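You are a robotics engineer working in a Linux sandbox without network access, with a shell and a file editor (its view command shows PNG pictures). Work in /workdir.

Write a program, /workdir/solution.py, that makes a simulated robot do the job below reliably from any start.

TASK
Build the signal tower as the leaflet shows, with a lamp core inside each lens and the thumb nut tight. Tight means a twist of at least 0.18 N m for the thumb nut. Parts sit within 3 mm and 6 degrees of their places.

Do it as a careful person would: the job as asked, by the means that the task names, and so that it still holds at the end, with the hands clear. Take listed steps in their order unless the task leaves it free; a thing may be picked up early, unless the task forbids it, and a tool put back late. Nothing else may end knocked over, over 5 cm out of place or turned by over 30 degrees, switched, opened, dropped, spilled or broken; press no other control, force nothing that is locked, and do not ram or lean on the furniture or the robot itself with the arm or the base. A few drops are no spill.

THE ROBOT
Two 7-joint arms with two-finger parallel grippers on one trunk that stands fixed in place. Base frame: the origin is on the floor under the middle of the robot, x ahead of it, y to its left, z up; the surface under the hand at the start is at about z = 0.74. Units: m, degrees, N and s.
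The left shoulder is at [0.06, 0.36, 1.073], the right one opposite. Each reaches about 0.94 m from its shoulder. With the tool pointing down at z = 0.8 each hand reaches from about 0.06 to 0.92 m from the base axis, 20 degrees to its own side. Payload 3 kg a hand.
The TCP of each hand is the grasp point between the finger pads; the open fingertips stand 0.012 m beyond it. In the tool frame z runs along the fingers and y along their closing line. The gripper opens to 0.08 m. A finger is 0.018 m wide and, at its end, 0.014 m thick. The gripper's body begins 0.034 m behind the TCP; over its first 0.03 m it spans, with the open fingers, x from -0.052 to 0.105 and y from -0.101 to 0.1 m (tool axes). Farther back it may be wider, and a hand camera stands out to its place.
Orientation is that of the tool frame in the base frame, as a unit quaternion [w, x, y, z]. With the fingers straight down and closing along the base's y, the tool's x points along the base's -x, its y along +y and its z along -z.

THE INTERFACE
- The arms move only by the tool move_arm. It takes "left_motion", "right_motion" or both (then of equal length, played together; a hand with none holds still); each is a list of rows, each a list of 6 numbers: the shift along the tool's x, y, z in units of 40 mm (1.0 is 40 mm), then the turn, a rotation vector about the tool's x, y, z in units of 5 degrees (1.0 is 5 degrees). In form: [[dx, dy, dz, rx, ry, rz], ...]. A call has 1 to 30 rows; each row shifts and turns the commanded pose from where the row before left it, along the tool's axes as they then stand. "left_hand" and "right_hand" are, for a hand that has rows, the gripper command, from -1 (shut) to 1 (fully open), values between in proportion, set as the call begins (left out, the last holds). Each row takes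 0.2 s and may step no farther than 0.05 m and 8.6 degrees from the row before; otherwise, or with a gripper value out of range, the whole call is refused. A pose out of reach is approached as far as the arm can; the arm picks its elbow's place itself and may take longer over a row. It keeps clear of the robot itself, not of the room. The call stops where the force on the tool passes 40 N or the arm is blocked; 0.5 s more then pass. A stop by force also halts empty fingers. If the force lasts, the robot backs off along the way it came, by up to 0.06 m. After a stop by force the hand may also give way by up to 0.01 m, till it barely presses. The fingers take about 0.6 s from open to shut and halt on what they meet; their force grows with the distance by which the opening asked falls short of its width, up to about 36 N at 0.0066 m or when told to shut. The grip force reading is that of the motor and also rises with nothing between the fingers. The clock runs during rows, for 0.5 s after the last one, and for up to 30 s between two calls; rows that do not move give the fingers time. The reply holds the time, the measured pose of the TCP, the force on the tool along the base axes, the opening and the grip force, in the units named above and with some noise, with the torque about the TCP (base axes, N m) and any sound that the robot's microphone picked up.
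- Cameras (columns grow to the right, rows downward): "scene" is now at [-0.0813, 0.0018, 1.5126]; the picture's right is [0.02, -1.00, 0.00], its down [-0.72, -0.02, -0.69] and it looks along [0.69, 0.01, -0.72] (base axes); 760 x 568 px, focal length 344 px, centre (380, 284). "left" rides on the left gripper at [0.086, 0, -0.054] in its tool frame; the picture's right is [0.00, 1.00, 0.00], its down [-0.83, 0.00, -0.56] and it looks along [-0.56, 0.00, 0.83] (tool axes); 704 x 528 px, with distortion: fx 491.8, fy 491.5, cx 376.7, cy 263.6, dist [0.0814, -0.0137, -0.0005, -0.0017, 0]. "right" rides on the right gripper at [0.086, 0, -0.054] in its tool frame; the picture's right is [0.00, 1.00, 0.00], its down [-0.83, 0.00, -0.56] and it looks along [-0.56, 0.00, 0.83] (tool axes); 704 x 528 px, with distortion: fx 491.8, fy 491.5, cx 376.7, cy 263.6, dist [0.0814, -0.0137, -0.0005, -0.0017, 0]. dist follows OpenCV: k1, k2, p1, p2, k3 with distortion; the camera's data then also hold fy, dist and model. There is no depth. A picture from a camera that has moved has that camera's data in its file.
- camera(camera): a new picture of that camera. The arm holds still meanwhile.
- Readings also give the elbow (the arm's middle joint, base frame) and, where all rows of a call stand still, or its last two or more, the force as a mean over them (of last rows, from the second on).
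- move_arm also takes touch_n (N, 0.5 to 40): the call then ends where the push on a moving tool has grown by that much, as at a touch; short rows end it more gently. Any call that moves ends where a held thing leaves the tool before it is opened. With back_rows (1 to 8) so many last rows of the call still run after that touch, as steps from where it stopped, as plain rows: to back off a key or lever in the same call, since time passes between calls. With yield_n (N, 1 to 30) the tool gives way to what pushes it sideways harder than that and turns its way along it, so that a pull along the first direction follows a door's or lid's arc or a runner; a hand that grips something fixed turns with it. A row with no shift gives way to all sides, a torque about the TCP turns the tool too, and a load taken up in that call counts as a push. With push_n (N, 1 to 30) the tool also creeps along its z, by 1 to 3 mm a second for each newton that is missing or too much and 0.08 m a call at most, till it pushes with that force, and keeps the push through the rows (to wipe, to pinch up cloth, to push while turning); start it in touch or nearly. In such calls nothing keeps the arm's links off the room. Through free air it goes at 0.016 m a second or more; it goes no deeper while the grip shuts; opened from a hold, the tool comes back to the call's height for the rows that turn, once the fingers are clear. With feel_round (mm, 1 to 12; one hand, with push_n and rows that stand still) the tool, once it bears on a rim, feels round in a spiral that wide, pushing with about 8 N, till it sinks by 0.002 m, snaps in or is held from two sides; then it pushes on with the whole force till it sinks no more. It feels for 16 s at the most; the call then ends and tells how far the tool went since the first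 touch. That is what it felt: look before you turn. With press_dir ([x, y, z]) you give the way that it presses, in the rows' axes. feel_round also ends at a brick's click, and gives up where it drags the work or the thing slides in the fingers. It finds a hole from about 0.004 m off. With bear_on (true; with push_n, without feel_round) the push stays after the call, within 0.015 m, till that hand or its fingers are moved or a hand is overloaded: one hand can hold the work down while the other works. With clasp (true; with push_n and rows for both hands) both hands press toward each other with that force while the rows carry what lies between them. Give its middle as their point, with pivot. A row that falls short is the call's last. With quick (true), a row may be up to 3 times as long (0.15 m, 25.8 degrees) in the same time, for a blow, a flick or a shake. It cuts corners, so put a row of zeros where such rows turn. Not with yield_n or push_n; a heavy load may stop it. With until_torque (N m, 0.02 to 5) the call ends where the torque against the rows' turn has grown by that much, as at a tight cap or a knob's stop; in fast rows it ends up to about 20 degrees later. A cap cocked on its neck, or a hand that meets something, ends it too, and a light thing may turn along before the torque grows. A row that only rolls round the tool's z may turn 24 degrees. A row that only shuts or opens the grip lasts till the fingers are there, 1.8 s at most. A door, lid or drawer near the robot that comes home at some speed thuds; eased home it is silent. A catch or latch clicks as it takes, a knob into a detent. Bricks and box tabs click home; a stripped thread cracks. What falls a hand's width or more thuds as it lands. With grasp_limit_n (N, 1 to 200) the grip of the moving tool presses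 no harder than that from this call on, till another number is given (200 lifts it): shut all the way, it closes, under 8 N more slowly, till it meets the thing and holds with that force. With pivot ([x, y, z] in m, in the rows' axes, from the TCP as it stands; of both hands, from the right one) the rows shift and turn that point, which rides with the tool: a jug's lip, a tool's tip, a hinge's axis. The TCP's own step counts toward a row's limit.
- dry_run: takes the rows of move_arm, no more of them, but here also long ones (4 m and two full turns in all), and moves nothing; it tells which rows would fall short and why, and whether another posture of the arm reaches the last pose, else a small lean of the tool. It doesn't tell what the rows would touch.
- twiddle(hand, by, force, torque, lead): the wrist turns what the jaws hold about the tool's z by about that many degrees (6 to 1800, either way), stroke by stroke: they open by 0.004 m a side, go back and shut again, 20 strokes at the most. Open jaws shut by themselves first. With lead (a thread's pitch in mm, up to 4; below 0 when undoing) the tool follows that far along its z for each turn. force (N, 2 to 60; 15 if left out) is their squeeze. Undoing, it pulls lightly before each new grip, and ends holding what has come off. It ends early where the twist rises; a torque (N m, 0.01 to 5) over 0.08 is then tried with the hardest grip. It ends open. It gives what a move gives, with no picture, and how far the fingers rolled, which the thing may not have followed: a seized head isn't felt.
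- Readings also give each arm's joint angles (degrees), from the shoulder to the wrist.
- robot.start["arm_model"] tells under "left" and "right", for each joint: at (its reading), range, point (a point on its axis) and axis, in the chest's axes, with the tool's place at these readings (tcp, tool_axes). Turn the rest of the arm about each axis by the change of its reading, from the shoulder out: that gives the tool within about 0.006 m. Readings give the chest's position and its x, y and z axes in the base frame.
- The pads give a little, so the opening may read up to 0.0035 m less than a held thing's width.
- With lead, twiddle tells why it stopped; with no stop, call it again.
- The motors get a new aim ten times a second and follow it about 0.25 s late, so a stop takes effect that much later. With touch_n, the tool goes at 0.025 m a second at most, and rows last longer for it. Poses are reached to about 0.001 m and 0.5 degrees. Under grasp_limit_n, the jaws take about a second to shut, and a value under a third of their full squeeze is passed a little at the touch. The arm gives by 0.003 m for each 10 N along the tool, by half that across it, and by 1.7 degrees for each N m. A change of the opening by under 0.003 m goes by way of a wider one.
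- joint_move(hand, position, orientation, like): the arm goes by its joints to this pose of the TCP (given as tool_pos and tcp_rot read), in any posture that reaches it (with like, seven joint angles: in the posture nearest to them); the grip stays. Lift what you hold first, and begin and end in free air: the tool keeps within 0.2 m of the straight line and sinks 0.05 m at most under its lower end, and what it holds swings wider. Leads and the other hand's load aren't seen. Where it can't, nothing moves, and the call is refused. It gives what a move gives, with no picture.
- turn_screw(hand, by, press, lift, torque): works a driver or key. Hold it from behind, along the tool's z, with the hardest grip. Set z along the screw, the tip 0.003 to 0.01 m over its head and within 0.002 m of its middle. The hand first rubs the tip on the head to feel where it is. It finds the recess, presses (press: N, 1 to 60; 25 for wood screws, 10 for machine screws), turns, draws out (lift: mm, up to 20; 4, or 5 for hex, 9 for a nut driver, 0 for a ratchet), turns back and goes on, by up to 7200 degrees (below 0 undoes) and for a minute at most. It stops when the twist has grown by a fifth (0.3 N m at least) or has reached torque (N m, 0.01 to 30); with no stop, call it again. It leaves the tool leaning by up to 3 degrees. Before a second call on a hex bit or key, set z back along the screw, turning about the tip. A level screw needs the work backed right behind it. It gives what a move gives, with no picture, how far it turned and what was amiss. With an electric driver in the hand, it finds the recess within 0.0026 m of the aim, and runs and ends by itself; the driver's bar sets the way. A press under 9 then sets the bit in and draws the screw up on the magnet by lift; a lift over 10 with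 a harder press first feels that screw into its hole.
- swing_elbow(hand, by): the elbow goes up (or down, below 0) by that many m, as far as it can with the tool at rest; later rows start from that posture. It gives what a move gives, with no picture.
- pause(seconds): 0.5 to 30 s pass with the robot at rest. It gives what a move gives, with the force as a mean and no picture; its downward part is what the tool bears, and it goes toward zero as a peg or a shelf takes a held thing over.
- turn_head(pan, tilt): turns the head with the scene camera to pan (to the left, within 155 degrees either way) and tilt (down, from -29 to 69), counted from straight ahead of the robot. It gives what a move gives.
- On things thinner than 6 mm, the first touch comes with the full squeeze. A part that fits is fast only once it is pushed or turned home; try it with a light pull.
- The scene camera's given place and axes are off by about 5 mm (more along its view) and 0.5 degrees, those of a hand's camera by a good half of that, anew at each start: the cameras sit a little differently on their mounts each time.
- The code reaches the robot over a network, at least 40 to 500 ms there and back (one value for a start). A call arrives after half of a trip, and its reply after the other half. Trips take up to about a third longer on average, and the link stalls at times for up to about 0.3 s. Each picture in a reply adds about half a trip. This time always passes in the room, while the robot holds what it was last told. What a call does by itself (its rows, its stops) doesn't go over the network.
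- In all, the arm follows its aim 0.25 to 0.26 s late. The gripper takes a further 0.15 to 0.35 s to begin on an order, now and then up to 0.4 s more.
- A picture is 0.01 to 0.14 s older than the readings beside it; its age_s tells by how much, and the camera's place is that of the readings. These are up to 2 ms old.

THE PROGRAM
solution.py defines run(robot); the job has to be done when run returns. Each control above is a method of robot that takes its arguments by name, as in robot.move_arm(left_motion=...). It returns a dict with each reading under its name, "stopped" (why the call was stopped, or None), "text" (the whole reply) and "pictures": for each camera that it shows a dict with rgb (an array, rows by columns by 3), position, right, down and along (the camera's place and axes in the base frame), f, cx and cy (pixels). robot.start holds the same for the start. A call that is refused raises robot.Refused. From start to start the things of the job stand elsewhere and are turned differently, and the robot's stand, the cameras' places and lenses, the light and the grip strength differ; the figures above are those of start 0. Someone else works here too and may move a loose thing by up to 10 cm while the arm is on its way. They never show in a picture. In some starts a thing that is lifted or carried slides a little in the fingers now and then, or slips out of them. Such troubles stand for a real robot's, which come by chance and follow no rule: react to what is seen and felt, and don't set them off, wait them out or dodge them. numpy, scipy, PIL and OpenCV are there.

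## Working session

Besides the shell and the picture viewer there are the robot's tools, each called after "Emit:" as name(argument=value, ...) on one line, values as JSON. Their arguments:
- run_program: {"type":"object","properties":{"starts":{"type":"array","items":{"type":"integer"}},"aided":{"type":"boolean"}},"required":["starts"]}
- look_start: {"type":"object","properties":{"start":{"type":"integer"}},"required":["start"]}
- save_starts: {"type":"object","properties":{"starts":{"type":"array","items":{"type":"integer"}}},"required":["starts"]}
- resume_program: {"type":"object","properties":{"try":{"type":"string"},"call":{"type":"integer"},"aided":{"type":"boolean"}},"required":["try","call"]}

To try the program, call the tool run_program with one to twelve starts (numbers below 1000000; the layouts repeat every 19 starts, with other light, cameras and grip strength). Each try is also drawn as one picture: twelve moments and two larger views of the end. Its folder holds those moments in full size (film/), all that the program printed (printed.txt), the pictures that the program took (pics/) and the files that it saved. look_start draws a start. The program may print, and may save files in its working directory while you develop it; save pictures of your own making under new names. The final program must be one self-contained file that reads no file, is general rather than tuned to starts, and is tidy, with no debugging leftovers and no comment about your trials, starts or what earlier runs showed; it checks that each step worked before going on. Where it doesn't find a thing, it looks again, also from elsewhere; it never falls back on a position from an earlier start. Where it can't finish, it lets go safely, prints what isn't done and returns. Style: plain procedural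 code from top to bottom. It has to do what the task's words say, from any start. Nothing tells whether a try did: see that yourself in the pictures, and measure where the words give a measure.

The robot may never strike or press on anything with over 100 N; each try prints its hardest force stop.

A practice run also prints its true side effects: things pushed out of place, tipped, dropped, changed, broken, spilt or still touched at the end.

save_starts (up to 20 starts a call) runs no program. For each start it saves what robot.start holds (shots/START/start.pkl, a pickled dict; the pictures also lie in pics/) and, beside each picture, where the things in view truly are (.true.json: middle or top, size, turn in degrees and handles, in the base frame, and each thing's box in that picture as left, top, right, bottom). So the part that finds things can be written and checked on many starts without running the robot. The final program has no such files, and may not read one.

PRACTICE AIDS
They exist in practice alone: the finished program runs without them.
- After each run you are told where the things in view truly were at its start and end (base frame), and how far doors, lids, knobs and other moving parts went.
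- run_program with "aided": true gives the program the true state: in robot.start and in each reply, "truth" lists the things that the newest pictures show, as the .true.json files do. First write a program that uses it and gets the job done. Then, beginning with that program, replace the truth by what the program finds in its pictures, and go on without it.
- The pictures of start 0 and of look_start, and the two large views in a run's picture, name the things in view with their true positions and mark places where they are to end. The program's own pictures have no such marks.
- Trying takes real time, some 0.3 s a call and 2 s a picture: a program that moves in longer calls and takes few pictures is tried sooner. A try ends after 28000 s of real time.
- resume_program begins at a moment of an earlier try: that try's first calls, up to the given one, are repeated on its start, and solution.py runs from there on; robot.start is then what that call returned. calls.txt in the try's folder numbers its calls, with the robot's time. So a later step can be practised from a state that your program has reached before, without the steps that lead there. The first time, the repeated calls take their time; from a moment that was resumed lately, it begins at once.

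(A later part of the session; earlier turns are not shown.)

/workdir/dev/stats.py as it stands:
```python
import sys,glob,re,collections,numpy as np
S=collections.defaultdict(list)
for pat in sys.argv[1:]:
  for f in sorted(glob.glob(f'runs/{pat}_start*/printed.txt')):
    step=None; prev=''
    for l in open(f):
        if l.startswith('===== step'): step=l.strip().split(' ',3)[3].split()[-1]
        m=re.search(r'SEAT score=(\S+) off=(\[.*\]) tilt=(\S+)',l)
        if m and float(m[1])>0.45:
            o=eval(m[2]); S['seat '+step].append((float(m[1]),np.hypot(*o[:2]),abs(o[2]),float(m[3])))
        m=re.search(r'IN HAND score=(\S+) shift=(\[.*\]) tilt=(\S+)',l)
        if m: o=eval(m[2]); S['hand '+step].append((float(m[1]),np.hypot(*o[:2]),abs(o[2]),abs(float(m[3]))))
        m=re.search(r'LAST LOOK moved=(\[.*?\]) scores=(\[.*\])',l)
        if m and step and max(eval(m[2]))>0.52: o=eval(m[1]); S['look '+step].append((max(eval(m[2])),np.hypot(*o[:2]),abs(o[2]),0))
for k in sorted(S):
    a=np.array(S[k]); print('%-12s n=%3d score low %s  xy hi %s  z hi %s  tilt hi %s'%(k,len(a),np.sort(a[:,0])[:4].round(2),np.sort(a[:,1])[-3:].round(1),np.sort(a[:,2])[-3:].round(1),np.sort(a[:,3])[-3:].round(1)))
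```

Emit:
run_program(starts=[38,39,40,41,42,43,44,45,46,47,48,49])

```text
start 38: the program ran to its end; ended at 619 s after 305 calls; force stops 0; side effects: none; picture: runs/020_start38/film.png
truly, at the start (base frame, m): lamp core middle [0.744, -0.081, 0.752], turned -97.0 degrees; green lens middle [0.742, -0.179, 0.755], turned -166.0 degrees; divider disc middle [0.516, -0.022, 0.747], turned 69.0 degrees; lamp core middle [0.683, 0.151, 0.752], turned -84.0 degrees; orange lens middle [0.6, 0.247, 0.755], turned 71.0 degrees; divider disc middle [0.608, 0.356, 0.747], turned 28.0 degrees; lamp core middle [0.7, -0.115, 0.752], turned 169.0 degrees; red lens middle [0.563, 0.131, 0.755], turned -158.0 degrees; buzzer middle [0.567, -0.239, 0.752], turned -88.0 degrees; top cover middle [0.742, 0.351, 0.747], turned -153.0 degrees; thumb nut middle [0.749, 0.004, 0.748], turned 0.0 degrees; leaflet middle [0.869, 0.075, 0.883], turned -90.0 degrees
truly, at the end (base frame, m): green lens middle [0.648, 0.076, 0.79], turned -106.0 degrees; divider disc middle [0.648, 0.075, 0.809], turned 98.0 degrees; orange lens middle [0.648, 0.075, 0.828], turned -179.0 degrees; divider disc middle [0.648, 0.075, 0.847], turned -34.0 degrees; red lens middle [0.648, 0.075, 0.865], turned -31.0 degrees; buzzer middle [0.648, 0.074, 0.89], turned -72.0 degrees; top cover middle [0.648, 0.076, 0.909], turned -148.0 degrees; thumb nut middle [0.648, 0.075, 0.924], turned -33.0 degrees; black lead middle [0.571, 0.494, 0.743]; grey t-shirt middle [0.515, -0.542, 0.75]; white lead middle [0.571, 0.602, 0.743]; black plug middle [0.683, 0.521, 0.747], turned -90.0 degrees; black plug middle [0.683, 0.467, 0.747], turned -90.0 degrees; white plug middle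 [0.682, 0.575, 0.747], turned -90.0 degrees; white plug middle [0.682, 0.629, 0.747], turned -90.0 degrees; red plug middle [0.682, 0.685, 0.747], turned -90.0 degrees
 T=0.02 q=[24, 40, 18, 77, -13, 64, -29] {'grasp_limit_n': 20.0, 'right_hand': 0.073}  
   614.8 move r n=2 p=[647.3, 74.6, 978.7] hd=-108 ln=0.1 gap=42.9 F=[0.0, -0.3, 0.5] T=0.03 q=[24, 39, 18, 76, -12, 66, -29]   
   618.9 move r n=17 p=[451.4, -419.8, 1081.2] hd=-180 ln=-0.1 gap=42.9 F=[0.7, 0.3, -0.4] T=0.04 q=[-5, -27, -3, 145, -2, 62, -7]   
The signal tower is built and its nut is tight.

start 39: the program ran to its end; ended at 698 s after 312 calls; force stops 0; side effects: none; picture: runs/020_start39/film.png
truly, at the start (base frame, m): lamp core middle [0.707, 0.389, 0.752], turned -54.0 degrees; green lens middle [0.832, -0.103, 0.755], turned -32.0 degrees; divider disc middle [0.625, 0.009, 0.747], turned 104.0 degrees; lamp core middle [0.807, 0.384, 0.752], turned -34.0 degrees; orange lens middle [0.616, 0.09, 0.755], turned -23.0 degrees; divider disc middle [0.638, 0.311, 0.747], turned 70.0 degrees; lamp core middle [0.718, 0.048, 0.752], turned -137.0 degrees; red lens middle [0.826, 0.021, 0.755], turned 104.0 degrees; buzzer middle [0.711, -0.05, 0.752], turned 51.0 degrees; top cover middle [0.813, 0.215, 0.747], turned 21.0 degrees; thumb nut middle [0.828, 0.279, 0.748], turned -66.0 degrees
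truly, at the end (base frame, m): green lens middle [0.749, 0.125, 0.79], turned -112.0 degrees; divider disc middle [0.748, 0.126, 0.809], turned 125.0 degrees; orange lens middle [0.749, 0.126, 0.828], turned -23.0 degrees; divider disc middle [0.748, 0.126, 0.847], turned 35.0 degrees; red lens middle [0.748, 0.125, 0.865], turned 20.0 degrees; buzzer middle [0.747, 0.125, 0.89], turned 9.0 degrees; top cover middle [0.748, 0.126, 0.909], turned -64.0 degrees; thumb nut middle [0.748, 0.125, 0.924], turned 141.0 degrees; grey t-shirt middle [0.615, -0.492, 0.75]; black lead middle [0.671, 0.544, 0.743]; white lead middle [0.671, 0.652, 0.743]
T=-0.04 q=[8, 39, 15, 79, -11, 64, -62] {'grasp_limit_n': 20.0, 'left_hand': 0.068}  
   693.7 move l n=2 p=[746.7, 126.6, 980.1] hd=94 ln=0.2 gap=42.7 F=[0.2, 0.9, -0.5] T=0.02 q=[8, 38, 15, 78, -10, 66, -62]   
   697.8 move l n=17 p=[448.3, 521.0, 1082.5] hd=-180 ln=-0.3 gap=42.7 F=[-0.6, -0.4, -0.3] T=-0.02 q=[-17, -23, -6, 141, -2, 62, -20]   
The signal tower is built and its nut is tight.

start 40: the program ran to its end; ended at 853 s after 351 calls; force stops 0; side effects: none; picture: runs/020_start40/film.png
truly, at the start (base frame, m): lamp core middle [0.523, 0.021, 0.752], turned 130.0 degrees; green lens middle [0.735, -0.26, 0.755], turned -19.0 degrees; divider disc middle [0.543, -0.256, 0.747], turned -81.0 degrees; lamp core middle [0.57, -0.19, 0.752], turned -31.0 degrees; orange lens middle [0.601, 0.274, 0.755], turned 5.0 degrees; divider disc middle [0.725, 0.194, 0.747], turned 40.0 degrees; lamp core middle [0.738, 0.028, 0.752], turned 44.0 degrees; red lens middle [0.724, -0.175, 0.755], turned 25.0 degrees; buzzer middle [0.664, 0.09, 0.752], turned 164.0 degrees; top cover middle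 [0.577, -0.091, 0.747], turned -74.0 degrees; thumb nut middle [0.588, -0.35, 0.748], turned -95.0 degrees; black lead middle [0.571, 0.394, 0.743]; black plug middle [0.683, 0.367, 0.747], turned -90.0 degrees; black plug middle [0.683, 0.421, 0.747], turned -90.0 degrees
truly, at the end (base frame, m): green lens middle [0.648, -0.025, 0.79], turned -158.0 degrees; divider disc middle [0.648, -0.025, 0.846], turned -40.0 degrees; orange lens middle [0.648, -0.025, 0.828], turned 169.0 degrees; divider disc middle [0.648, -0.025, 0.809], turned 2.0 degrees; red lens middle [0.647, -0.025, 0.865], turned -93.0 degrees; buzzer middle [0.647, -0.024, 0.89], turned 131.0 degrees; top cover middle [0.648, -0.026, 0.909], turned -66.0 degrees; thumb nut middle [0.648, -0.025, 0.924], turned 119.0 degrees; black lead middle [0.571, 0.394, 0.743]; white lead middle [0.571, 0.502, 0.743]; grey t-shirt middle [0.515, -0.642, 0.75]; black plug middle [0.683, 0.421, 0.747], turned -90.0 degrees; white plug middle [0.683, 0.475, 0.747], turned -90.0 degrees; black plug middle [0.683, 0.367, 0.747], turned -90.0 degrees; white plug middle [0.683, 0.529, 0.747], turned -90.0 degrees; red plug middle [0.683, 0.585, 0.747], turned -90.0 degrees
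-0.01 q=[16, 30, 16, 95, -10, 57, -24] {'grasp_limit_n': 20.0, 'right_hand': 0.068}  
   848.3 move r n=2 p=[647.9, -24.7, 979.9] hd=-121 ln=-0.1 gap=42.7 F=[0.7, -0.1, 0.2] T=0.04 q=[16, 28, 16, 94, -9, 59, -24]   
   852.7 move r n=17 p=[449.7, -470.6, 1079.4] hd=180 ln=0.1 gap=42.7 F=[-0.1, -0.1, 1.6] T=0.01 q=[-10, -25, -5, 143, -2, 62, -14]   
The signal tower is built and its nut is tight.

start 41: the program ran to its end; ended at 603 s after 251 calls; force stops 0; side effects: none; picture: runs/020_start41/film.png
truly, at the start (base frame, m): lamp core middle [0.595, 0.18, 0.752], turned -57.0 degrees; green lens middle [0.598, 0.024, 0.755], turned 51.0 degrees; divider disc middle [0.578, -0.168, 0.747], turned -134.0 degrees; lamp core middle [0.869, 0.352, 0.752], turned 123.0 degrees; orange lens middle [0.729, 0.316, 0.755], turned -94.0 degrees; divider disc middle [0.662, 0.399, 0.747], turned 19.0 degrees; lamp core middle [0.735, 0.25, 0.752], turned 166.0 degrees; red lens middle [0.772, 0.167, 0.755], turned 111.0 degrees; buzzer middle [0.693, -0.112, 0.752], turned 142.0 degrees; top cover middle [0.663, 0.225, 0.747], turned 40.0 degrees; thumb nut middle [0.587, -0.069, 0.748], turned -69.0 degrees; black lead middle [0.621, 0.494, 0.743]
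truly, at the end (base frame, m): green lens middle [0.698, 0.075, 0.79], turned 50.0 degrees; divider disc middle [0.698, 0.075, 0.809], turned -33.0 degrees; orange lens middle [0.698, 0.075, 0.828], turned -114.0 degrees; divider disc middle [0.698, 0.075, 0.847], turned -3.0 degrees; red lens middle [0.699, 0.075, 0.865], turned 66.0 degrees; buzzer middle [0.699, 0.076, 0.89], turned 147.0 degrees; top cover middle [0.698, 0.075, 0.909], turned 24.0 degrees; thumb nut middle [0.698, 0.075, 0.924], turned -171.0 degrees; grey t-shirt middle [0.565, -0.542, 0.75]; black lead middle [0.621, 0.494, 0.743]; white lead middle [0.621, 0.602, 0.743]; black plug middle [0.733, 0.521, 0.747], turned -90.0 degrees; black plug middle [0.733, 0.467, 0.747], turned -90.0 degrees; white plug middle [0.732, 0.575, 0.747], turned -90.0 degrees
-0.6] T=0.01 q=[10, 34, 18, 88, -12, 60, -60] {'grasp_limit_n': 20.0, 'left_hand': 0.08}  
   598.6 move l n=2 p=[697.3, 75.8, 979.8] hd=89 ln=0.0 gap=43.2 F=[0.0, 0.1, 0.5] T=-0.01 q=[9, 32, 18, 88, -11, 62, -61]   
   602.7 move l n=17 p=[449.8, 497.7, 1080.6] hd=-180 ln=0.1 gap=43.2 F=[0.7, -0.8, 0.0] T=0.02 q=[-15, -24, -4, 142, -2, 62, -18]   
The signal tower is built and its nut is tight.

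start 42: the program ran to its end; ended at 822 s after 368 calls; force stops 0; side effects: none; picture: runs/020_start42/film.png
truly, at the start (base frame, m): lamp core middle [0.601, 0.238, 0.752], turned 154.0 degrees; green lens middle [0.756, 0.009, 0.755], turned -102.0 degrees; divider disc middle [0.582, -0.184, 0.747], turned -156.0 degrees; lamp core middle [0.719, 0.371, 0.752], turned -150.0 degrees; orange lens middle [0.695, 0.277, 0.755], turned 144.0 degrees; divider disc middle [0.721, 0.437, 0.747], turned 84.0 degrees; lamp core middle [0.784, 0.076, 0.752], turned 132.0 degrees; red lens middle [0.614, 0.145, 0.755], turned 36.0 degrees; buzzer middle [0.622, -0.048, 0.752], turned 5.0 degrees; top cover middle [0.59, 0.43, 0.747], turned 112.0 degrees; thumb nut middle [0.551, 0.06, 0.748], turned 164.0 degrees; grey t-shirt middle [0.565, -0.492, 0.75]; leaflet middle [0.91, 0.136, 0.883], turned -89.0 degrees; black lead middle [0.621, 0.544, 0.743]
truly, at the end (base frame, m): green lens middle [0.698, 0.125, 0.79], turned -82.0 degrees; divider disc middle [0.698, 0.125, 0.846], turned -53.0 degrees; orange lens middle [0.698, 0.125, 0.828], turned 131.0 degrees; divider disc middle [0.698, 0.125, 0.809], turned 56.0 degrees; red lens middle [0.699, 0.125, 0.865], turned 26.0 degrees; buzzer middle [0.699, 0.125, 0.89], turned 3.0 degrees; top cover middle [0.698, 0.125, 0.909], turned 39.0 degrees; thumb nut middle [0.698, 0.125, 0.924], turned 37.0 degrees; grey t-shirt middle [0.565, -0.492, 0.75]; black lead middle [0.621, 0.544, 0.743]; white lead middle [0.621, 0.652, 0.743]; black plug middle [0.733, 0.517, 0.747], turned -90.0 degrees; black plug middle [0.733, 0.571, 0.747], turned -90.0 degrees; white plug middle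 [0.732, 0.625, 0.747], turned -90.0 degrees
] T=-0.07 q=[4, 30, 19, 94, -11, 57, -67] {'grasp_limit_n': 20.0, 'left_hand': 0.087}  
   818.1 move l n=2 p=[697.8, 123.9, 978.8] hd=86 ln=0.0 gap=43.5 F=[0.3, -0.3, 0.3] T=0.02 q=[4, 29, 19, 93, -11, 59, -68]   
   822.3 move l n=17 p=[451.5, 523.4, 1082.4] hd=-180 ln=-0.0 gap=43.5 F=[-0.2, -0.8, 0.1] T=0.01 q=[-19, -22, -4, 140, -2, 62, -21]   
The signal tower is built and its nut is tight.

start 43: the program ran to its end; ended at 1075 s after 398 calls; force stops 0; side effects: none; picture: runs/020_start43/film.png
truly, at the start (base frame, m): lamp core middle [0.611, -0.039, 0.752], turned -33.0 degrees; green lens middle [0.69, -0.055, 0.755], turned -58.0 degrees; divider disc middle [0.524, -0.178, 0.747], turned 27.0 degrees; lamp core middle [0.729, 0.046, 0.752], turned -65.0 degrees; orange lens middle [0.521, 0.232, 0.755], turned -13.0 degrees; divider disc middle [0.522, 0.065, 0.747], turned 61.0 degrees; lamp core middle [0.709, 0.184, 0.752], turned -116.0 degrees; red lens middle [0.612, -0.262, 0.755], turned -39.0 degrees; buzzer middle [0.638, -0.146, 0.752], turned -88.0 degrees; top cover middle [0.874, 0.285, 0.747], turned -106.0 degrees; thumb nut middle [0.68, 0.117, 0.748], turned 69.0 degrees; black lead middle [0.571, 0.444, 0.743]; black plug middle [0.683, 0.417, 0.747], turned -90.0 degrees; black plug middle [0.683, 0.471, 0.747], turned -90.0 degrees; white lead middle [0.571, 0.552, 0.743]
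truly, at the end (base frame, m): green lens middle [0.649, 0.026, 0.79], turned -38.0 degrees; divider disc middle [0.649, 0.025, 0.847], turned 53.0 degrees; orange lens middle [0.648, 0.025, 0.828], turned 132.0 degrees; divider disc middle [0.648, 0.025, 0.809], turned 8.0 degrees; red lens middle [0.648, 0.025, 0.865], turned 131.0 degrees; buzzer middle [0.648, 0.025, 0.89], turned -82.0 degrees; top cover middle [0.648, 0.026, 0.909], turned 87.0 degrees; thumb nut middle [0.648, 0.025, 0.924], turned -8.0 degrees; black lead middle [0.571, 0.444, 0.743]; white lead middle [0.571, 0.552, 0.743]; grey t-shirt middle [0.515, -0.592, 0.75]; black plug middle [0.683, 0.471, 0.747], turned -90.0 degrees; white plug middle [0.683, 0.525, 0.747], turned -90.0 degrees; black plug middle [0.683, 0.417, 0.747], turned -90.0 degrees; white plug middle [0.682, 0.579, 0.747], turned -90.0 degrees; red plug middle [0.683, 0.635, 0.747], turned -90.0 degrees
 -0.1] T=-0.02 q=[11, 30, 22, 95, -14, 58, -67] {'grasp_limit_n': 20.0, 'left_hand': 0.087}  
  1070.5 move l n=2 p=[647.4, 25.5, 979.2] hd=75 ln=0.3 gap=43.5 F=[0.6, 0.3, 0.0] T=0.0 q=[10, 29, 23, 94, -13, 60, -68]   
  1074.7 move l n=17 p=[449.3, 473.3, 1077.4] hd=-180 ln=0.0 gap=43.5 F=[0.9, 0.1, 0.1] T=0.03 q=[-15, -25, -2, 143, 0, 62, -16]   
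The signal tower is built and its nut is tight.

start 44: the program ran to its end; ended at 861 s after 300 calls; force stops 0; side effects: none; picture: runs/020_start44/film.png
truly, at the start (base frame, m): lamp core middle [0.684, 0.333, 0.752], turned -169.0 degrees; green lens middle [0.669, -0.126, 0.755], turned -142.0 degrees; divider disc middle [0.555, 0.015, 0.747], turned -80.0 degrees; lamp core middle [0.846, 0.384, 0.752], turned 86.0 degrees; orange lens middle [0.688, 0.448, 0.755], turned -112.0 degrees; divider disc middle [0.508, 0.106, 0.747], turned 169.0 degrees; lamp core middle [0.623, 0.042, 0.752], turned 98.0 degrees; red lens middle [0.658, 0.267, 0.755], turned 103.0 degrees; buzzer middle [0.507, -0.068, 0.752], turned 29.0 degrees; top cover middle [0.565, 0.274, 0.747], turned 85.0 degrees; thumb nut middle [0.761, -0.117, 0.748], turned -22.0 degrees; leaflet middle [0.869, 0.125, 0.883], turned -90.0 degrees; black lead middle [0.571, 0.544, 0.743]
truly, at the end (base frame, m): green lens middle [0.648, 0.126, 0.79], turned -2.0 degrees; divider disc middle [0.649, 0.125, 0.846], turned -75.0 degrees; orange lens middle [0.648, 0.125, 0.828], turned 56.0 degrees; divider disc middle [0.648, 0.125, 0.809], turned 178.0 degrees; red lens middle [0.648, 0.126, 0.865], turned 95.0 degrees; buzzer middle [0.648, 0.126, 0.89], turned 39.0 degrees; top cover middle [0.649, 0.125, 0.909], turned 26.0 degrees; thumb nut middle [0.648, 0.125, 0.924], turned -150.0 degrees; grey t-shirt middle [0.515, -0.492, 0.75]; black lead middle [0.571, 0.544, 0.743]; white lead middle [0.571, 0.652, 0.743]; black plug middle [0.683, 0.517, 0.747], turned -90.0 degrees; black plug middle [0.683, 0.571, 0.747], turned -90.0 degrees; white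 plug middle [0.683, 0.625, 0.747], turned -90.0 degrees; white plug middle [0.683, 0.679, 0.747], turned -90.0 degrees
.01 q=[30, 48, 16, 64, -12, 70, -31] {'grasp_limit_n': 20.0, 'right_hand': 0.075}  
   855.9 move r n=2 p=[648.1, 125.1, 979.6] hd=-105 ln=-0.0 gap=43.0 F=[0.5, 0.0, -0.1] T=-0.02 q=[30, 47, 16, 63, -12, 72, -31]   
   860.9 move r n=20 p=[453.3, -397.0, 1078.9] hd=-180 ln=-0.0 gap=43.0 F=[0.0, -0.7, -0.1] T=0.03 q=[-1, -27, -4, 145, -2, 62, -4]   
The signal tower is built and its nut is tight.

start 45: the program ran to its end; ended at 717 s after 256 calls; force stops 0; side effects: none; picture: runs/020_start45/film.png
truly, at the start (base frame, m): lamp core middle [0.727, 0.027, 0.752], turned 32.0 degrees; green lens middle [0.497, -0.11, 0.755], turned 109.0 degrees; divider disc middle [0.607, -0.166, 0.747], turned 119.0 degrees; lamp core middle [0.499, 0.339, 0.752], turned -130.0 degrees; orange lens middle [0.501, 0.091, 0.755], turned 109.0 degrees; divider disc middle [0.607, 0.298, 0.747], turned 119.0 degrees; lamp core middle [0.684, 0.208, 0.752], turned -18.0 degrees; red lens middle [0.614, -0.283, 0.755], turned 8.0 degrees; buzzer middle [0.614, -0.049, 0.752], turned 31.0 degrees; top cover middle [0.606, 0.164, 0.747], turned -168.0 degrees; thumb nut middle [0.707, -0.177, 0.748], turned 99.0 degrees; leaflet middle [0.849, 0.133, 0.883], turned -93.0 degrees; black plug middle [0.683, 0.467, 0.747], turned -90.0 degrees; grey t-shirt middle [0.515, -0.542, 0.75]; black lead middle [0.571, 0.494, 0.743]
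truly, at the end (base frame, m): lamp core middle [0.648, 0.075, 0.865], turned 101.0 degrees; green lens middle [0.648, 0.075, 0.79], turned -41.0 degrees; divider disc middle [0.648, 0.075, 0.809], turned 132.0 degrees; orange lens middle [0.648, 0.075, 0.828], turned 107.0 degrees; divider disc middle [0.648, 0.075, 0.847], turned 66.0 degrees; red lens middle [0.648, 0.075, 0.865], turned 144.0 degrees; buzzer middle [0.647, 0.076, 0.89], turned 36.0 degrees; top cover middle [0.648, 0.075, 0.909], turned -53.0 degrees; thumb nut middle [0.648, 0.075, 0.924], turned -14.0 degrees; black lead middle [0.571, 0.494, 0.743]; grey t-shirt middle [0.515, -0.542, 0.75]; white lead middle [0.571, 0.602, 0.743]; black plug middle [0.683, 0.521, 0.747], turned -90.0 degrees; black plug middle [0.683, 0.467, 0.747], turned -90.0 degrees; white plug middle [0.682, 0.575, 0.747], turned -90.0 degrees; white plug middle [0.682, 0.629, 0.747], turned -90.0 degrees
=-0.01 q=[23, 40, 18, 78, -13, 64, -30] {'grasp_limit_n': 20.0, 'right_hand': 0.093}  
   712.8 move r n=2 p=[646.9, 74.2, 978.6] hd=-107 ln=-0.2 gap=43.7 F=[-0.3, 0.4, -0.4] T=-0.02 q=[23, 39, 18, 77, -12, 66, -30]   
   717.2 move r n=17 p=[451.7, -420.7, 1078.9] hd=180 ln=0.1 gap=43.7 F=[1.1, 0.2, -0.5] T=0.05 q=[-6, -27, -3, 145, -2, 62, -8]   
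The signal tower is built and its nut is tight.

start 46: the program ran to its end; ended at 717 s after 300 calls; force stops 0; side effects: none; picture: runs/020_start46/film.png
truly, at the start (base frame, m): lamp core middle [0.493, 0.081, 0.752], turned 43.0 degrees; green lens middle [0.568, 0.144, 0.755], turned -165.0 degrees; divider disc middle [0.64, -0.098, 0.747], turned -108.0 degrees; lamp core middle [0.672, 0.316, 0.752], turned 142.0 degrees; orange lens middle [0.765, 0.494, 0.755], turned -52.0 degrees; divider disc middle [0.58, 0.362, 0.747], turned -64.0 degrees; lamp core middle [0.719, 0.246, 0.752], turned 160.0 degrees; red lens middle [0.648, 0.045, 0.755], turned 57.0 degrees; buzzer middle [0.557, -0.072, 0.752], turned -145.0 degrees; top cover middle [0.596, 0.257, 0.747], turned 44.0 degrees; thumb nut middle [0.678, -0.024, 0.748], turned -34.0 degrees
truly, at the end (base frame, m): green lens middle [0.648, 0.175, 0.79], turned -45.0 degrees; divider disc middle [0.649, 0.176, 0.809], turned -105.0 degrees; orange lens middle [0.649, 0.176, 0.828], turned 158.0 degrees; divider disc middle [0.648, 0.175, 0.847], turned -107.0 degrees; red lens middle [0.649, 0.175, 0.865], turned 102.0 degrees; buzzer middle [0.648, 0.176, 0.89], turned -54.0 degrees; top cover middle [0.648, 0.174, 0.909], turned 28.0 degrees; thumb nut middle [0.648, 0.175, 0.924], turned -115.0 degrees; grey t-shirt middle [0.515, -0.442, 0.75]; black lead middle [0.571, 0.594, 0.743]; white lead middle [0.571, 0.702, 0.743]; black plug middle [0.683, 0.567, 0.747], turned -90.0 degrees; black plug middle [0.682, 0.621, 0.747], turned -90.0 degrees; white plug middle [0.682, 0.675, 0.747], turned -90.0 degrees; white plug middle [0.682, 0.729, 0.747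], turned -90.0 degrees
3] T=-0.02 q=[1, 20, 18, 110, -8, 52, -61] {'grasp_limit_n': 20.0, 'left_hand': 0.073}  
   713.8 move l n=2 p=[646.1, 174.1, 980.2] hd=96 ln=0.0 gap=42.9 F=[-0.1, 0.1, 0.0] T=-0.01 q=[0, 18, 18, 110, -7, 54, -62]   
   717.2 move l n=14 p=[451.7, 550.1, 1080.2] hd=-180 ln=-0.1 gap=42.9 F=[0.4, 0.8, -0.5] T=0.0 q=[-22, -20, -4, 138, -1, 61, -25]   
The signal tower is built and its nut is tight.

start 47: the program ran to its end; ended at 677 s after 315 calls; force stops 0; side effects: none; picture: runs/020_start47/film.png
truly, at the start (base frame, m): lamp core middle [0.611, 0.419, 0.752], turned -171.0 degrees; green lens middle [0.678, -0.095, 0.755], turned 63.0 degrees; divider disc middle [0.708, 0.02, 0.747], turned -20.0 degrees; lamp core middle [0.574, -0.038, 0.752], turned 35.0 degrees; orange lens middle [0.605, 0.268, 0.755], turned 133.0 degrees; divider disc middle [0.555, 0.355, 0.747], turned 57.0 degrees; lamp core middle [0.764, 0.358, 0.752], turned 86.0 degrees; red lens middle [0.799, 0.06, 0.755], turned 8.0 degrees; buzzer middle [0.781, 0.201, 0.752], turned 45.0 degrees; top cover middle [0.633, 0.152, 0.747], turned 51.0 degrees; thumb nut middle [0.555, 0.126, 0.748], turned -153.0 degrees; black lead middle [0.621, 0.544, 0.743]; black plug middle [0.733, 0.517, 0.747], turned -90.0 degrees; black plug middle [0.733, 0.571, 0.747], turned -90.0 degrees; white lead middle [0.621, 0.652, 0.743]
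truly, at the end (base frame, m): green lens middle [0.698, 0.125, 0.79], turned 64.0 degrees; divider disc middle [0.698, 0.125, 0.809], turned -58.0 degrees; orange lens middle [0.698, 0.125, 0.828], turned -178.0 degrees; divider disc middle [0.698, 0.125, 0.847], turned -14.0 degrees; red lens middle [0.698, 0.125, 0.865], turned -65.0 degrees; buzzer middle [0.698, 0.126, 0.89], turned -40.0 degrees; top cover middle [0.697, 0.126, 0.909], turned 106.0 degrees; thumb nut middle [0.698, 0.125, 0.924], turned 61.0 degrees; grey t-shirt middle [0.565, -0.492, 0.75]; black lead middle [0.621, 0.544, 0.743]; white lead middle [0.621, 0.652, 0.743]; black plug middle [0.733, 0.517, 0.747], turned -90.0 degrees; black plug middle [0.733, 0.571, 0.747], turned -90.0 degrees
0.1] T=0.0 q=[5, 30, 18, 94, -11, 58, -61] {'grasp_limit_n': 20.0, 'left_hand': 0.09}  
   673.0 move l n=2 p=[698.5, 124.6, 978.0] hd=93 ln=0.1 gap=43.6 F=[-0.2, -0.2, -0.6] T=0.03 q=[5, 29, 19, 93, -11, 60, -61]   
   677.0 move l n=17 p=[448.0, 521.5, 1080.6] hd=180 ln=-0.1 gap=43.6 F=[0.3, -0.1, 0.4] T=0.02 q=[-19, -23, -4, 141, -2, 62, -22]   
The signal tower is built and its nut is tight.

start 48: the program ran to its end; ended at 715 s after 277 calls; force stops 0; side effects: none; picture: runs/020_start48/film.png
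truly, at the start (base frame, m): lamp core middle [0.54, -0.12, 0.752], turned 76.0 degrees; green lens middle [0.632, -0.146, 0.755], turned 178.0 degrees; divider disc middle [0.733, -0.213, 0.747], turned -154.0 degrees; lamp core middle [0.562, 0.302, 0.752], turned -134.0 degrees; orange lens middle [0.553, 0.19, 0.755], turned 45.0 degrees; divider disc middle [0.689, 0.069, 0.747], turned 100.0 degrees; lamp core middle [0.543, -0.203, 0.752], turned 41.0 degrees; red lens middle [0.541, -0.006, 0.755], turned -94.0 degrees; buzzer middle [0.588, 0.08, 0.752], turned -14.0 degrees; top cover middle [0.669, 0.194, 0.747], turned -34.0 degrees; thumb nut middle [0.73, -0.005, 0.748], turned 121.0 degrees; leaflet middle [0.875, -0.021, 0.883], turned -90.0 degrees; black plug middle [0.683, 0.367, 0.747], turned -90.0 degrees; black plug middle [0.683, 0.421, 0.747], turned -90.0 degrees; black lead middle [0.571, 0.394, 0.743]
truly, at the end (base frame, m): green lens middle [0.648, -0.025, 0.79], turned -132.0 degrees; divider disc middle [0.648, -0.026, 0.809], turned -123.0 degrees; orange lens middle [0.648, -0.026, 0.828], turned 3.0 degrees; divider disc middle [0.648, -0.026, 0.847], turned 154.0 degrees; red lens middle [0.648, -0.025, 0.865], turned -129.0 degrees; buzzer middle [0.648, -0.025, 0.89], turned -31.0 degrees; top cover middle [0.648, -0.024, 0.909], turned -60.0 degrees; thumb nut middle [0.648, -0.025, 0.924], turned -169.0 degrees; black lead middle [0.571, 0.394, 0.743]; white lead middle [0.571, 0.502, 0.743]; grey t-shirt middle [0.515, -0.642, 0.75]; black plug middle [0.683, 0.421, 0.747], turned -90.0 degrees; white plug middle [0.683, 0.475, 0.747], turned -90.0 degrees; black plug middle [0.683, 0.367, 0.747], turned -90.0 degrees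; white plug middle [0.683, 0.529, 0.747], turned -90.0 degrees; red plug middle [0.683, 0.585, 0.747], turned -90.0 degrees
 T=0.0 q=[16, 35, 21, 88, -14, 60, -62] {'grasp_limit_n': 20.0, 'left_hand': 0.068}  
   710.8 move l n=2 p=[646.6, -24.7, 980.0] hd=78 ln=-0.2 gap=42.7 F=[-0.2, 0.2, -0.1] T=0.02 q=[16, 34, 22, 87, -13, 62, -62]   
   715.1 move l n=17 p=[450.0, 445.9, 1081.1] hd=180 ln=-0.3 gap=42.7 F=[0.3, -0.3, -0.1] T=0.03 q=[-10, -27, -2, 144, -2, 62, -11]   
The signal tower is built and its nut is tight.

start 49: the program ran to its end; ended at 714 s after 298 calls; force stops 0; side effects: none; picture: runs/020_start49/film.png
truly, at the start (base frame, m): lamp core middle [0.565, 0.259, 0.752], turned 161.0 degrees; green lens middle [0.78, 0.245, 0.755], turned 2.0 degrees; divider disc middle [0.664, -0.106, 0.747], turned 86.0 degrees; lamp core middle [0.792, 0.166, 0.752], turned 6.0 degrees; orange lens middle [0.785, 0.43, 0.755], turned -37.0 degrees; divider disc middle [0.657, 0.068, 0.747], turned 81.0 degrees; lamp core middle [0.744, 0.319, 0.752], turned 5.0 degrees; red lens middle [0.706, -0.016, 0.755], turned -162.0 degrees; buzzer middle [0.586, -0.025, 0.752], turned -145.0 degrees; top cover middle [0.668, 0.341, 0.747], turned 25.0 degrees; thumb nut middle [0.632, 0.271, 0.748], turned 43.0 degrees
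truly, at the end (base frame, m): green lens middle [0.698, 0.176, 0.79], turned -70.0 degrees; divider disc middle [0.698, 0.175, 0.809], turned 106.0 degrees; orange lens middle [0.698, 0.175, 0.828], turned -19.0 degrees; divider disc middle [0.698, 0.174, 0.847], turned 87.0 degrees; red lens middle [0.698, 0.175, 0.865], turned -178.0 degrees; buzzer middle [0.698, 0.176, 0.89], turned -130.0 degrees; top cover middle [0.699, 0.175, 0.909], turned -51.0 degrees; thumb nut middle [0.698, 0.175, 0.924], turned -92.0 degrees; grey t-shirt middle [0.565, -0.442, 0.75]; black lead middle [0.621, 0.594, 0.743]; white lead middle [0.621, 0.702, 0.743]; black plug middle [0.733, 0.567, 0.747], turned -90.0 degrees; black plug middle [0.733, 0.621, 0.747], turned -90.0 degrees
0] T=0.01 q=[1, 27, 18, 98, -10, 56, -62] {'grasp_limit_n': 20.0, 'left_hand': 0.07}  
   710.3 move l n=2 p=[698.6, 174.6, 979.8] hd=96 ln=-0.1 gap=42.8 F=[-0.2, -0.4, -0.7] T=0.04 q=[1, 26, 18, 97, -9, 58, -62]   
   714.1 move l n=15 p=[447.7, 547.7, 1079.2] hd=-180 ln=0.0 gap=42.8 F=[0.4, -0.8, -0.1] T=0.02 q=[-22, -21, -4, 139, -1, 61, -24]   
The signal tower is built and its nut is tight.
```

```bash
cd /workdir; cp solution.py /tmp/sol_020.py; rm -rf /tmp/src_020; cp -r src /tmp/src_020; grep -H "^Step\|^Not done\|^Getting\|UNEXPECTED" runs/020_*/printed.txt | cut -c1-200; grep -H "wrung" runs/020_*/printed.txt | cut -c1-260
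```

```text
runs/020_start39/printed.txt:Step 9, buzzer: the buzzer is no longer where it was
runs/020_start40/printed.txt:Step 9, buzzer: the buzzer is no longer where it was
runs/020_start42/printed.txt:Step 7, lamp core: the lamp core is no longer where it was
runs/020_start43/printed.txt:Step 3, divider disc: the divider disc is no longer where it was
runs/020_start43/printed.txt:Step 3, divider disc: the divider disc slipped out of the fingers
runs/020_start46/printed.txt:Step 9, buzzer: the buzzer slipped out of the fingers
```

```bash
cd /workdir; python3 dev/stats.py 020 2>&1 | tail -40 | cut -c1-220; grep -H -i "thud\|crack\|click" runs/020_*/printed.txt | cut -c1-220 | head -60
```

```text
hand buzzer  n= 12 score low [0.81 0.83 0.83 0.85]  xy hi [0.3 0.4 0.7]  z hi [1.  1.  1.2]  tilt hi [0.1 0.2 0.2]
hand core    n= 38 score low [0.49 0.57 0.72 0.73]  xy hi [0.8 1.8 2.9]  z hi [1.6 2.1 2.2]  tilt hi [0.5 1.6 4.7]
hand cover   n= 13 score low [0.83 0.85 0.86 0.87]  xy hi [0.4 0.5 0.5]  z hi [0.7 0.9 1. ]  tilt hi [0.2 0.2 0.6]
hand disc    n= 24 score low [0.73 0.75 0.77 0.78]  xy hi [0.8 1.  1.1]  z hi [0.8 0.9 2.6]  tilt hi [1.4 1.4 1.4]
hand lens    n= 72 score low [0.57 0.63 0.63 0.64]  xy hi [1.8 2.7 4. ]  z hi [1.7 3.  3.5]  tilt hi [1.2 1.2 2. ]
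hand nut     n= 12 score low [0.77 0.8  0.81 0.81]  xy hi [0.6 0.8 0.8]  z hi [0.7 0.8 0.9]  tilt hi [0.5 0.7 0.7]
look buzzer  n= 13 score low [0.87 0.89 0.89 0.9 ]  xy hi [1.5 1.7 2.1]  z hi [1.  1.1 1.2]  tilt hi [0. 0. 0.]
look core    n= 42 score low [0.82 0.83 0.83 0.83]  xy hi [2.5 2.7 2.8]  z hi [1. 1. 1.]  tilt hi [0. 0. 0.]
look cover   n= 14 score low [0.94 0.96 0.96 0.97]  xy hi [1.9 2.  2.1]  z hi [0.8 1.  1.1]  tilt hi [0. 0. 0.]
look disc    n= 25 score low [0.85 0.85 0.88 0.89]  xy hi [1.5 1.8 2.1]  z hi [0.9 1.  1.4]  tilt hi [0. 0. 0.]
look lens    n= 37 score low [0.76 0.82 0.84 0.89]  xy hi [2.7 2.8 3.2]  z hi [1.3 1.5 1.7]  tilt hi [0. 0. 0.]
look nut     n= 12 score low [0.88 0.9  0.9  0.91]  xy hi [1.7 1.7 1.9]  z hi [0.6 0.7 1.5]  tilt hi [0. 0. 0.]
seat buzzer  n= 12 score low [0.75 0.77 0.8  0.81]  xy hi [0.8 0.8 1.1]  z hi [0.7 0.7 0.8]  tilt hi [0.2 0.2 0.2]
seat core    n= 36 score low [0.69 0.72 0.72 0.73]  xy hi [0.8 0.9 1.2]  z hi [1.1 1.4 2.3]  tilt hi [0.4 0.5 2.8]
seat cover   n= 12 score low [0.75 0.82 0.82 0.83]  xy hi [1. 1. 1.]  z hi [0.4 0.4 0.4]  tilt hi [0.2 0.3 0.3]
seat disc    n= 24 score low [0.77 0.81 0.83 0.83]  xy hi [0.9 1.1 1.2]  z hi [0.4 0.4 0.5]  tilt hi [1.2 1.4 1.4]
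seat lens    n= 36 score low [0.8  0.8  0.82 0.84]  xy hi [1.2 1.2 1.6]  z hi [1.4 2.3 2.3]  tilt hi [1.3 1.6 1.6]
seat nut     n= 12 score low [0.79 0.81 0.83 0.83]  xy hi [0.5 0.5 0.5]  z hi [0.3 0.3 0.4]  tilt hi [0.7 0.7 0.9]
runs/020_start38/printed.txt:    94.7 move r n=1 p=[649.8, 74.4, 900.1] hd=-100 ln=0.1 gap=40.3 F=[-0.1, -0.2, 0.2] T=-0.01 q=[23, 45, 18, 79, -15, 59, -36] {'grasp_limit_n': 20.0, 'right_hand': -0.0}  ['heard: thud']
runs/020_start39/printed.txt:   102.3 move l n=1 p=[748.4, 125.2, 901.7] hd=120 ln=0.1 gap=40.3 F=[-0.4, -0.4, 1.8] T=0.0 q=[16, 42, 3, 81, -3, 57, -39] {'grasp_limit_n': 20.0, 'left_hand': -0.0}  ['heard: thud']
runs/020_start39/printed.txt:   178.5 move l n=1 p=[747.0, 125.3, 906.7] hd=120 ln=0.0 gap=69.2 F=[-1.0, 0.4, -0.7] T=-0.03 q=[15, 42, 5, 82, -4, 57, -38] {'grasp_limit_n': 20.0, 'left_hand': 0.725}  ['heard: thud']
runs/020_start40/printed.txt:   116.2 move l n=1 p=[648.3, -27.4, 901.6] hd=100 ln=0.0 gap=39.9 F=[-0.2, -1.0, -0.8] T=0.04 q=[26, 38, 8, 88, -6, 54, -43] {'grasp_limit_n': 20.0, 'left_hand': -0.0}  ['heard: thud']
runs/020_start40/printed.txt:   201.2 move l n=1 p=[647.3, -23.9, 902.8] hd=100 ln=-0.1 gap=69.4 F=[0.6, -0.3, 0.1] T=-0.01 q=[26, 38, 9, 90, -7, 53, -43] {'grasp_limit_n': 20.0, 'left_hand': 0.725}  ['heard: thud']
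runs/020_start41/printed.txt:    94.9 move r n=1 p=[697.2, 75.8, 900.9] hd=-100 ln=0.3 gap=40.4 F=[1.0, 0.3, -0.8] T=0.0 q=[26, 54, 14, 62, -13, 66, -40] {'grasp_limit_n': 20.0, 'right_hand': -0.0}  ['heard: thud']
runs/020_start42/printed.txt:   117.0 move l n=1 p=[698.0, 125.1, 901.3] hd=110 ln=0.1 gap=40.2 F=[0.2, -0.5, -0.8] T=-0.01 q=[20, 34, 0, 96, 0, 50, -50] {'grasp_limit_n': 20.0, 'left_hand': -0.0}  ['heard: thud']
runs/020_start42/printed.txt:   195.6 move l n=1 p=[697.3, 125.4, 901.6] hd=110 ln=-0.5 gap=69.2 F=[-0.2, -0.4, 1.0] T=-0.02 q=[23, 33, -3, 97, 3, 50, -51] {'grasp_limit_n': 20.0, 'left_hand': 0.725}  ['heard: thud']
runs/020_start43/printed.txt:   111.4 move l n=1 p=[648.1, 25.2, 900.5] hd=110 ln=-0.3 gap=40.0 F=[-0.1, 0.3, 0.7] T=-0.03 q=[17, 34, 14, 97, -10, 50, -34] {'grasp_limit_n': 20.0, 'left_hand': -0.0}  ['heard: thud']
runs/020_start44/printed.txt:   118.2 move r n=1 p=[648.5, 125.8, 901.4] hd=-100 ln=-0.2 gap=40.1 F=[0.1, 0.6, -0.7] T=0.02 q=[31, 51, 14, 67, -12, 63, -35] {'grasp_limit_n': 20.0, 'right_hand': -0.0}  ['heard: thud']
runs/020_start47/printed.txt:   138.1 move l n=1 p=[699.1, 122.5, 898.1] hd=110 ln=-0.1 gap=39.6 F=[0.6, 0.2, -0.1] T=-0.01 q=[16, 34, 6, 96, -4, 50, -47] {'grasp_limit_n': 20.0, 'left_hand': -0.0}  ['heard: thud']
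runs/020_start48/printed.txt:   161.0 move l n=1 p=[648.2, -25.1, 901.6] hd=100 ln=-0.0 gap=39.9 F=[0.4, -0.5, 0.5] T=0.02 q=[-11, 60, 63, 86, -55, 69, -20] {'grasp_limit_n': 20.0, 'left_hand': -0.0}  ['heard: thud']
runs/020_start49/printed.txt:   157.1 move l n=1 p=[699.0, 175.4, 900.9] hd=120 ln=0.1 gap=39.3 F=[-0.2, -0.1, 0.1] T=-0.01 q=[10, 32, 7, 100, -5, 49, -41] {'grasp_limit_n': 20.0, 'left_hand': -0.0}  ['heard: thud']
```

```bash
cd /workdir; grep -H -i "wrung" runs/020_*/printed.txt | cut -c1-300; cat dev/trace.py
```

```text
runs/020_start38/printed.txt: 572.3 WRUNG twists=[-0.05, 0.01, -0.04, 0.0, 0.01, 0.02, -0.01, -0.02, 0.0, 0.04, -0.02, 0.03, 0.03, 0.01, 0.02]
runs/020_start38/printed.txt: 593.7 WRUNG twists=[0.07, -0.02, 0.09, 0.18, 0.06, 0.19, 0.13, 0.09, 0.09, 0.09, 0.17, 0.14, 0.14, 0.18, 0.18]
runs/020_start38/printed.txt: 607.8 WRUNG twists=[0.19, 0.13, 0.12, 0.14, 0.12, -0.03, 0.06, 0.22, 0.31, 0.31]
runs/020_start39/printed.txt: 646.0 WRUNG twists=[-0.01, -0.03, 0.01, 0.0, -0.02, -0.02, -0.01, -0.05, -0.02, -0.04, -0.01, 0.01, -0.01, 0.01, 0.04]
runs/020_start39/printed.txt: 668.7 WRUNG twists=[0.11, 0.13, 0.05, 0.07, 0.02, 0.01, 0.1, 0.21, 0.12, 0.15, 0.11, 0.16, 0.22, 0.22, 0.23]
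runs/020_start39/printed.txt: 685.5 WRUNG twists=[0.19, 0.2, 0.15, 0.14, -0.01, 0.0, 0.11, 0.2, 0.3, 0.25]
runs/020_start40/printed.txt: 756.9 WRUNG twists=[0.06, 0.07, 0.07, 0.01, 0.09, 0.12, 0.11, 0.13, 0.12, 0.17, 0.18, 0.17, 0.14, 0.17, 0.16]
runs/020_start40/printed.txt: 783.1 WRUNG twists=[0.07, 0.19, 0.32, 0.18, 0.21, 0.13, 0.17, 0.15, 0.09, 0.04, -0.01, 0.14, 0.24, 0.29, 0.13]
runs/020_start40/printed.txt: 811.1 WRUNG twists=[0.0, -0.02, -0.08, 0.22, 0.22, 0.25, 0.14, 0.18, 0.14, 0.13, 0.07, -0.03, -0.09, 0.08, 0.27]
runs/020_start40/printed.txt: 838.3 WRUNG twists=[0.03, 0.02, -0.01, 0.06, 0.16, 0.24, 0.18, 0.17, 0.11, 0.09, 0.08, 0.07, 0.0, -0.02, 0.15]
runs/020_start41/printed.txt: 584.7 WRUNG twists=[0.22, 0.16, 0.2, 0.14, 0.18, 0.18, 0.14, 0.17, 0.18, 0.13, 0.21, 0.24, 0.12, 0.18, 0.3]
runs/020_start41/printed.txt: 593.1 WRUNG twists=[0.38, 0.22]
runs/020_start42/printed.txt: 723.4 WRUNG twists=[0.0, 0.02, -0.03, 0.0, 0.0, 0.02, -0.02, 0.04, -0.02, 0.01, 0.04, -0.02, 0.08, 0.1, 0.03]
runs/020_start42/printed.txt: 745.0 WRUNG twists=[0.11, 0.03, 0.16, 0.14, 0.13, 0.13, 0.14, 0.08, 0.12, 0.15, 0.15, 0.17, 0.17, 0.19, 0.14]
runs/020_start42/printed.txt: 766.0 WRUNG twists=[0.07, 0.1, 0.07, -0.01, 0.14, 0.22, 0.19, 0.15, 0.17, 0.18, 0.1, 0.13, -0.01, 0.07, -0.03]
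runs/020_start42/printed.txt: 788.4 WRUNG twists=[0.18, 0.21, 0.14, 0.02, 0.08, -0.02, 0.05, 0.17, 0.17, 0.17, 0.2, 0.18, 0.18, 0.11, 0.13]
runs/020_start42/printed.txt: 809.6 WRUNG twists=[0.21, 0.19, 0.16, 0.19, 0.12, 0.09, 0.07, 0.09, 0.04, 0.21, 0.2, 0.21, 0.14, 0.14, 0.2]
runs/020_start43/printed.txt:1019.6 WRUNG twists=[0.16, 0.2, 0.19, 0.17, 0.1, 0.12, 0.19, 0.18, 0.19, 0.11, 0.17, 0.1, 0.11, 0.12, 0.0]
runs/020_start43/printed.txt:1040.4 WRUNG twists=[0.14, 0.21, 0.12, 0.07, 0.11, 0.05, 0.03, -0.05, 0.09, 0.19, 0.18, 0.15, 0.13, 0.14, 0.07]
runs/020_start43/printed.txt:1061.8 WRUNG twists=[0.17, 0.23, 0.12, 0.11, 0.14, 0.06, 0.02, 0.03, -0.01, 0.12, 0.2, 0.22, 0.18, 0.16, 0.13]
runs/020_start44/printed.txt: 815.3 WRUNG twists=[0.1, 0.13, 0.11, 0.1, 0.08, 0.11, 0.1, 0.1, 0.1, 0.1, 0.19, 0.13, 0.19, 0.2, 0.18]
runs/020_start44/printed.txt: 836.2 WRUNG twists=[0.3, 0.22, 0.16, 0.07, 0.09, 0.08, 0.04, 0.2, 0.19, 0.35]
runs/020_start44/printed.txt: 847.5 WRUNG twists=[0.4, 0.38]
runs/020_start45/printed.txt: 690.9 WRUNG twists=[0.11, 0.09, 0.13, 0.2, 0.12, 0.09, 0.17, 0.2, 0.22, 0.17, 0.17, 0.18, 0.1, 0.15, 0.13]
runs/020_start45/printed.txt: 703.9 WRUNG twists=[0.13, 0.29, 0.37]
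runs/020_start46/printed.txt: 696.0 WRUNG twists=[0.15, 0.15, 0.13, 0.19, 0.19, 0.19, 0.15, 0.21, 0.21, 0.2, 0.26, 0.24, 0.24, 0.26, 0.26]
runs/020_start46/printed.txt: 707.2 WRUNG twists=[0.11, 0.0, 0.11, 0.24, 0.34]
runs/020_start47/printed.txt: 636.5 WRUNG twists=[0.04, -0.03, 0.03, 0.0, 0.01, 0.02, -0.01, -0.01, 0.05, 0.0, 0.0, -0.01, 0.08, 0.06, 0.05]
runs/020_start47/printed.txt: 657.0 WRUNG twists=[0.1, 0.14, 0.21, 0.1, 0.14, 0.16, 0.13, 0.21, 0.15, 0.14, 0.19, 0.2, 0.27, 0.17, 0.32]
runs/020_start47/printed.txt: 667.3 WRUNG twists=[0.17, -0.01, 0.27, 0.38]
runs/020_start48/printed.txt: 658.7 WRUNG twists=[-0.03, 0.01, -0.03, 0.01, -0.05, 0.04, -0.03, 0.0, 0.0, 0.03, -0.04, -0.03, -0.05, 0.02, 0.03]
runs/020_start48/printed.txt: 685.3 WRUNG twists=[0.11, 0.11, 0.13, 0.12, 0.08, 0.18, 0.19, 0.21, 0.16, 0.21, 0.13, 0.11, 0.2, 0.13, 0.19]
runs/020_start48/printed.txt: 700.5 WRUNG twists=[0.13, 0.06, 0.05, 0.04, 0.18, 0.34, 0.25]
runs/020_start49/printed.txt: 662.2 WRUNG twists=[-0.04, 0.0, -0.03, 0.03, 0.02, -0.01, 0.03, 0.01, 0.05, 0.0, 0.08, 0.01, 0.04, 0.14, 0.09]
runs/020_start49/printed.txt: 687.2 WRUNG twists=[0.21, 0.16, 0.2, 0.19, 0.17, 0.03, 0.15, 0.11, 0.09, 0.06, 0.19, 0.18, 0.25, 0.17, 0.2]
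runs/020_start49/printed.txt: 703.0 WRUNG twists=[0.19, 0.11, 0.08, -0.03, 0.09, 0.24, 0.34]


LAST = []


def trace(job, what, data):
    if job is None:
        job = LAST[0]
    LAST[:] = [job]
    now = job["now"]
    if what in ("move_arm", "twiddle", "pause", "joint_move", "swing_elbow"):
        hands = [h for h in HANDS if h + "_motion" in data or data.get("hand") == h] or list(job["out"])[:1] or ["left"]
        h = hands[0]; p, R = tool_pose(job, h)
        extra = {k: (round(v, 3) if isinstance(v, float) else v) for k, v in data.items() if not k.endswith("motion")}
        heard = [l for l in now["text"].split("\n") if not l.startswith(("left joints", "right joints", "left_", "right_", "time", "chest", "head", "stopped"))]
        print("  %6.1f %s %s n=%d p=%s hd=%.0f ln=%.1f gap=%.1f F=%s T=%s q=%s %s %s %s" % (now["time"], what[:4], h[0], len(data.get(h + "_motion", [])), np.round(p * 1000, 1).tolist(),
              np.degrees(np.arctan2(R[0, 1], -R[1, 1])), np.degrees(np.arctan2(R[2, 0], -R[2, 2])), now[h + "_finger_gap"] * 1000, now[h + "_contact_force"], now[h + "_torque"][2],
              np.round(now[h + "_joint angles"]).astype(int).tolist(), extra or "", ("STOP " + now["stopped"][:110]) if now["stopped"] else "", heard or ""))
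    else:
        print("%6.1f %s %s" % (now["time"], what.upper(), " ".join("%s=%s" % (k, np.round(v, 3).tolist() if isinstance(v, (np.ndarray, float)) else v) for k, v in data.items() if k != "part")))


def checkpoint(job, index):
    import pickle
    print("===== step", index, STEPS[index][0])
    pickle.dump({k: v for k, v in job.items() if k not in ("robot", "now")}, open("job%02d.pkl" % index, "wb"))


def blame(trouble):
    import traceback
    if not isinstance(trouble, Trouble):
        print("UNEXPECTED", traceback.format_exc())
```

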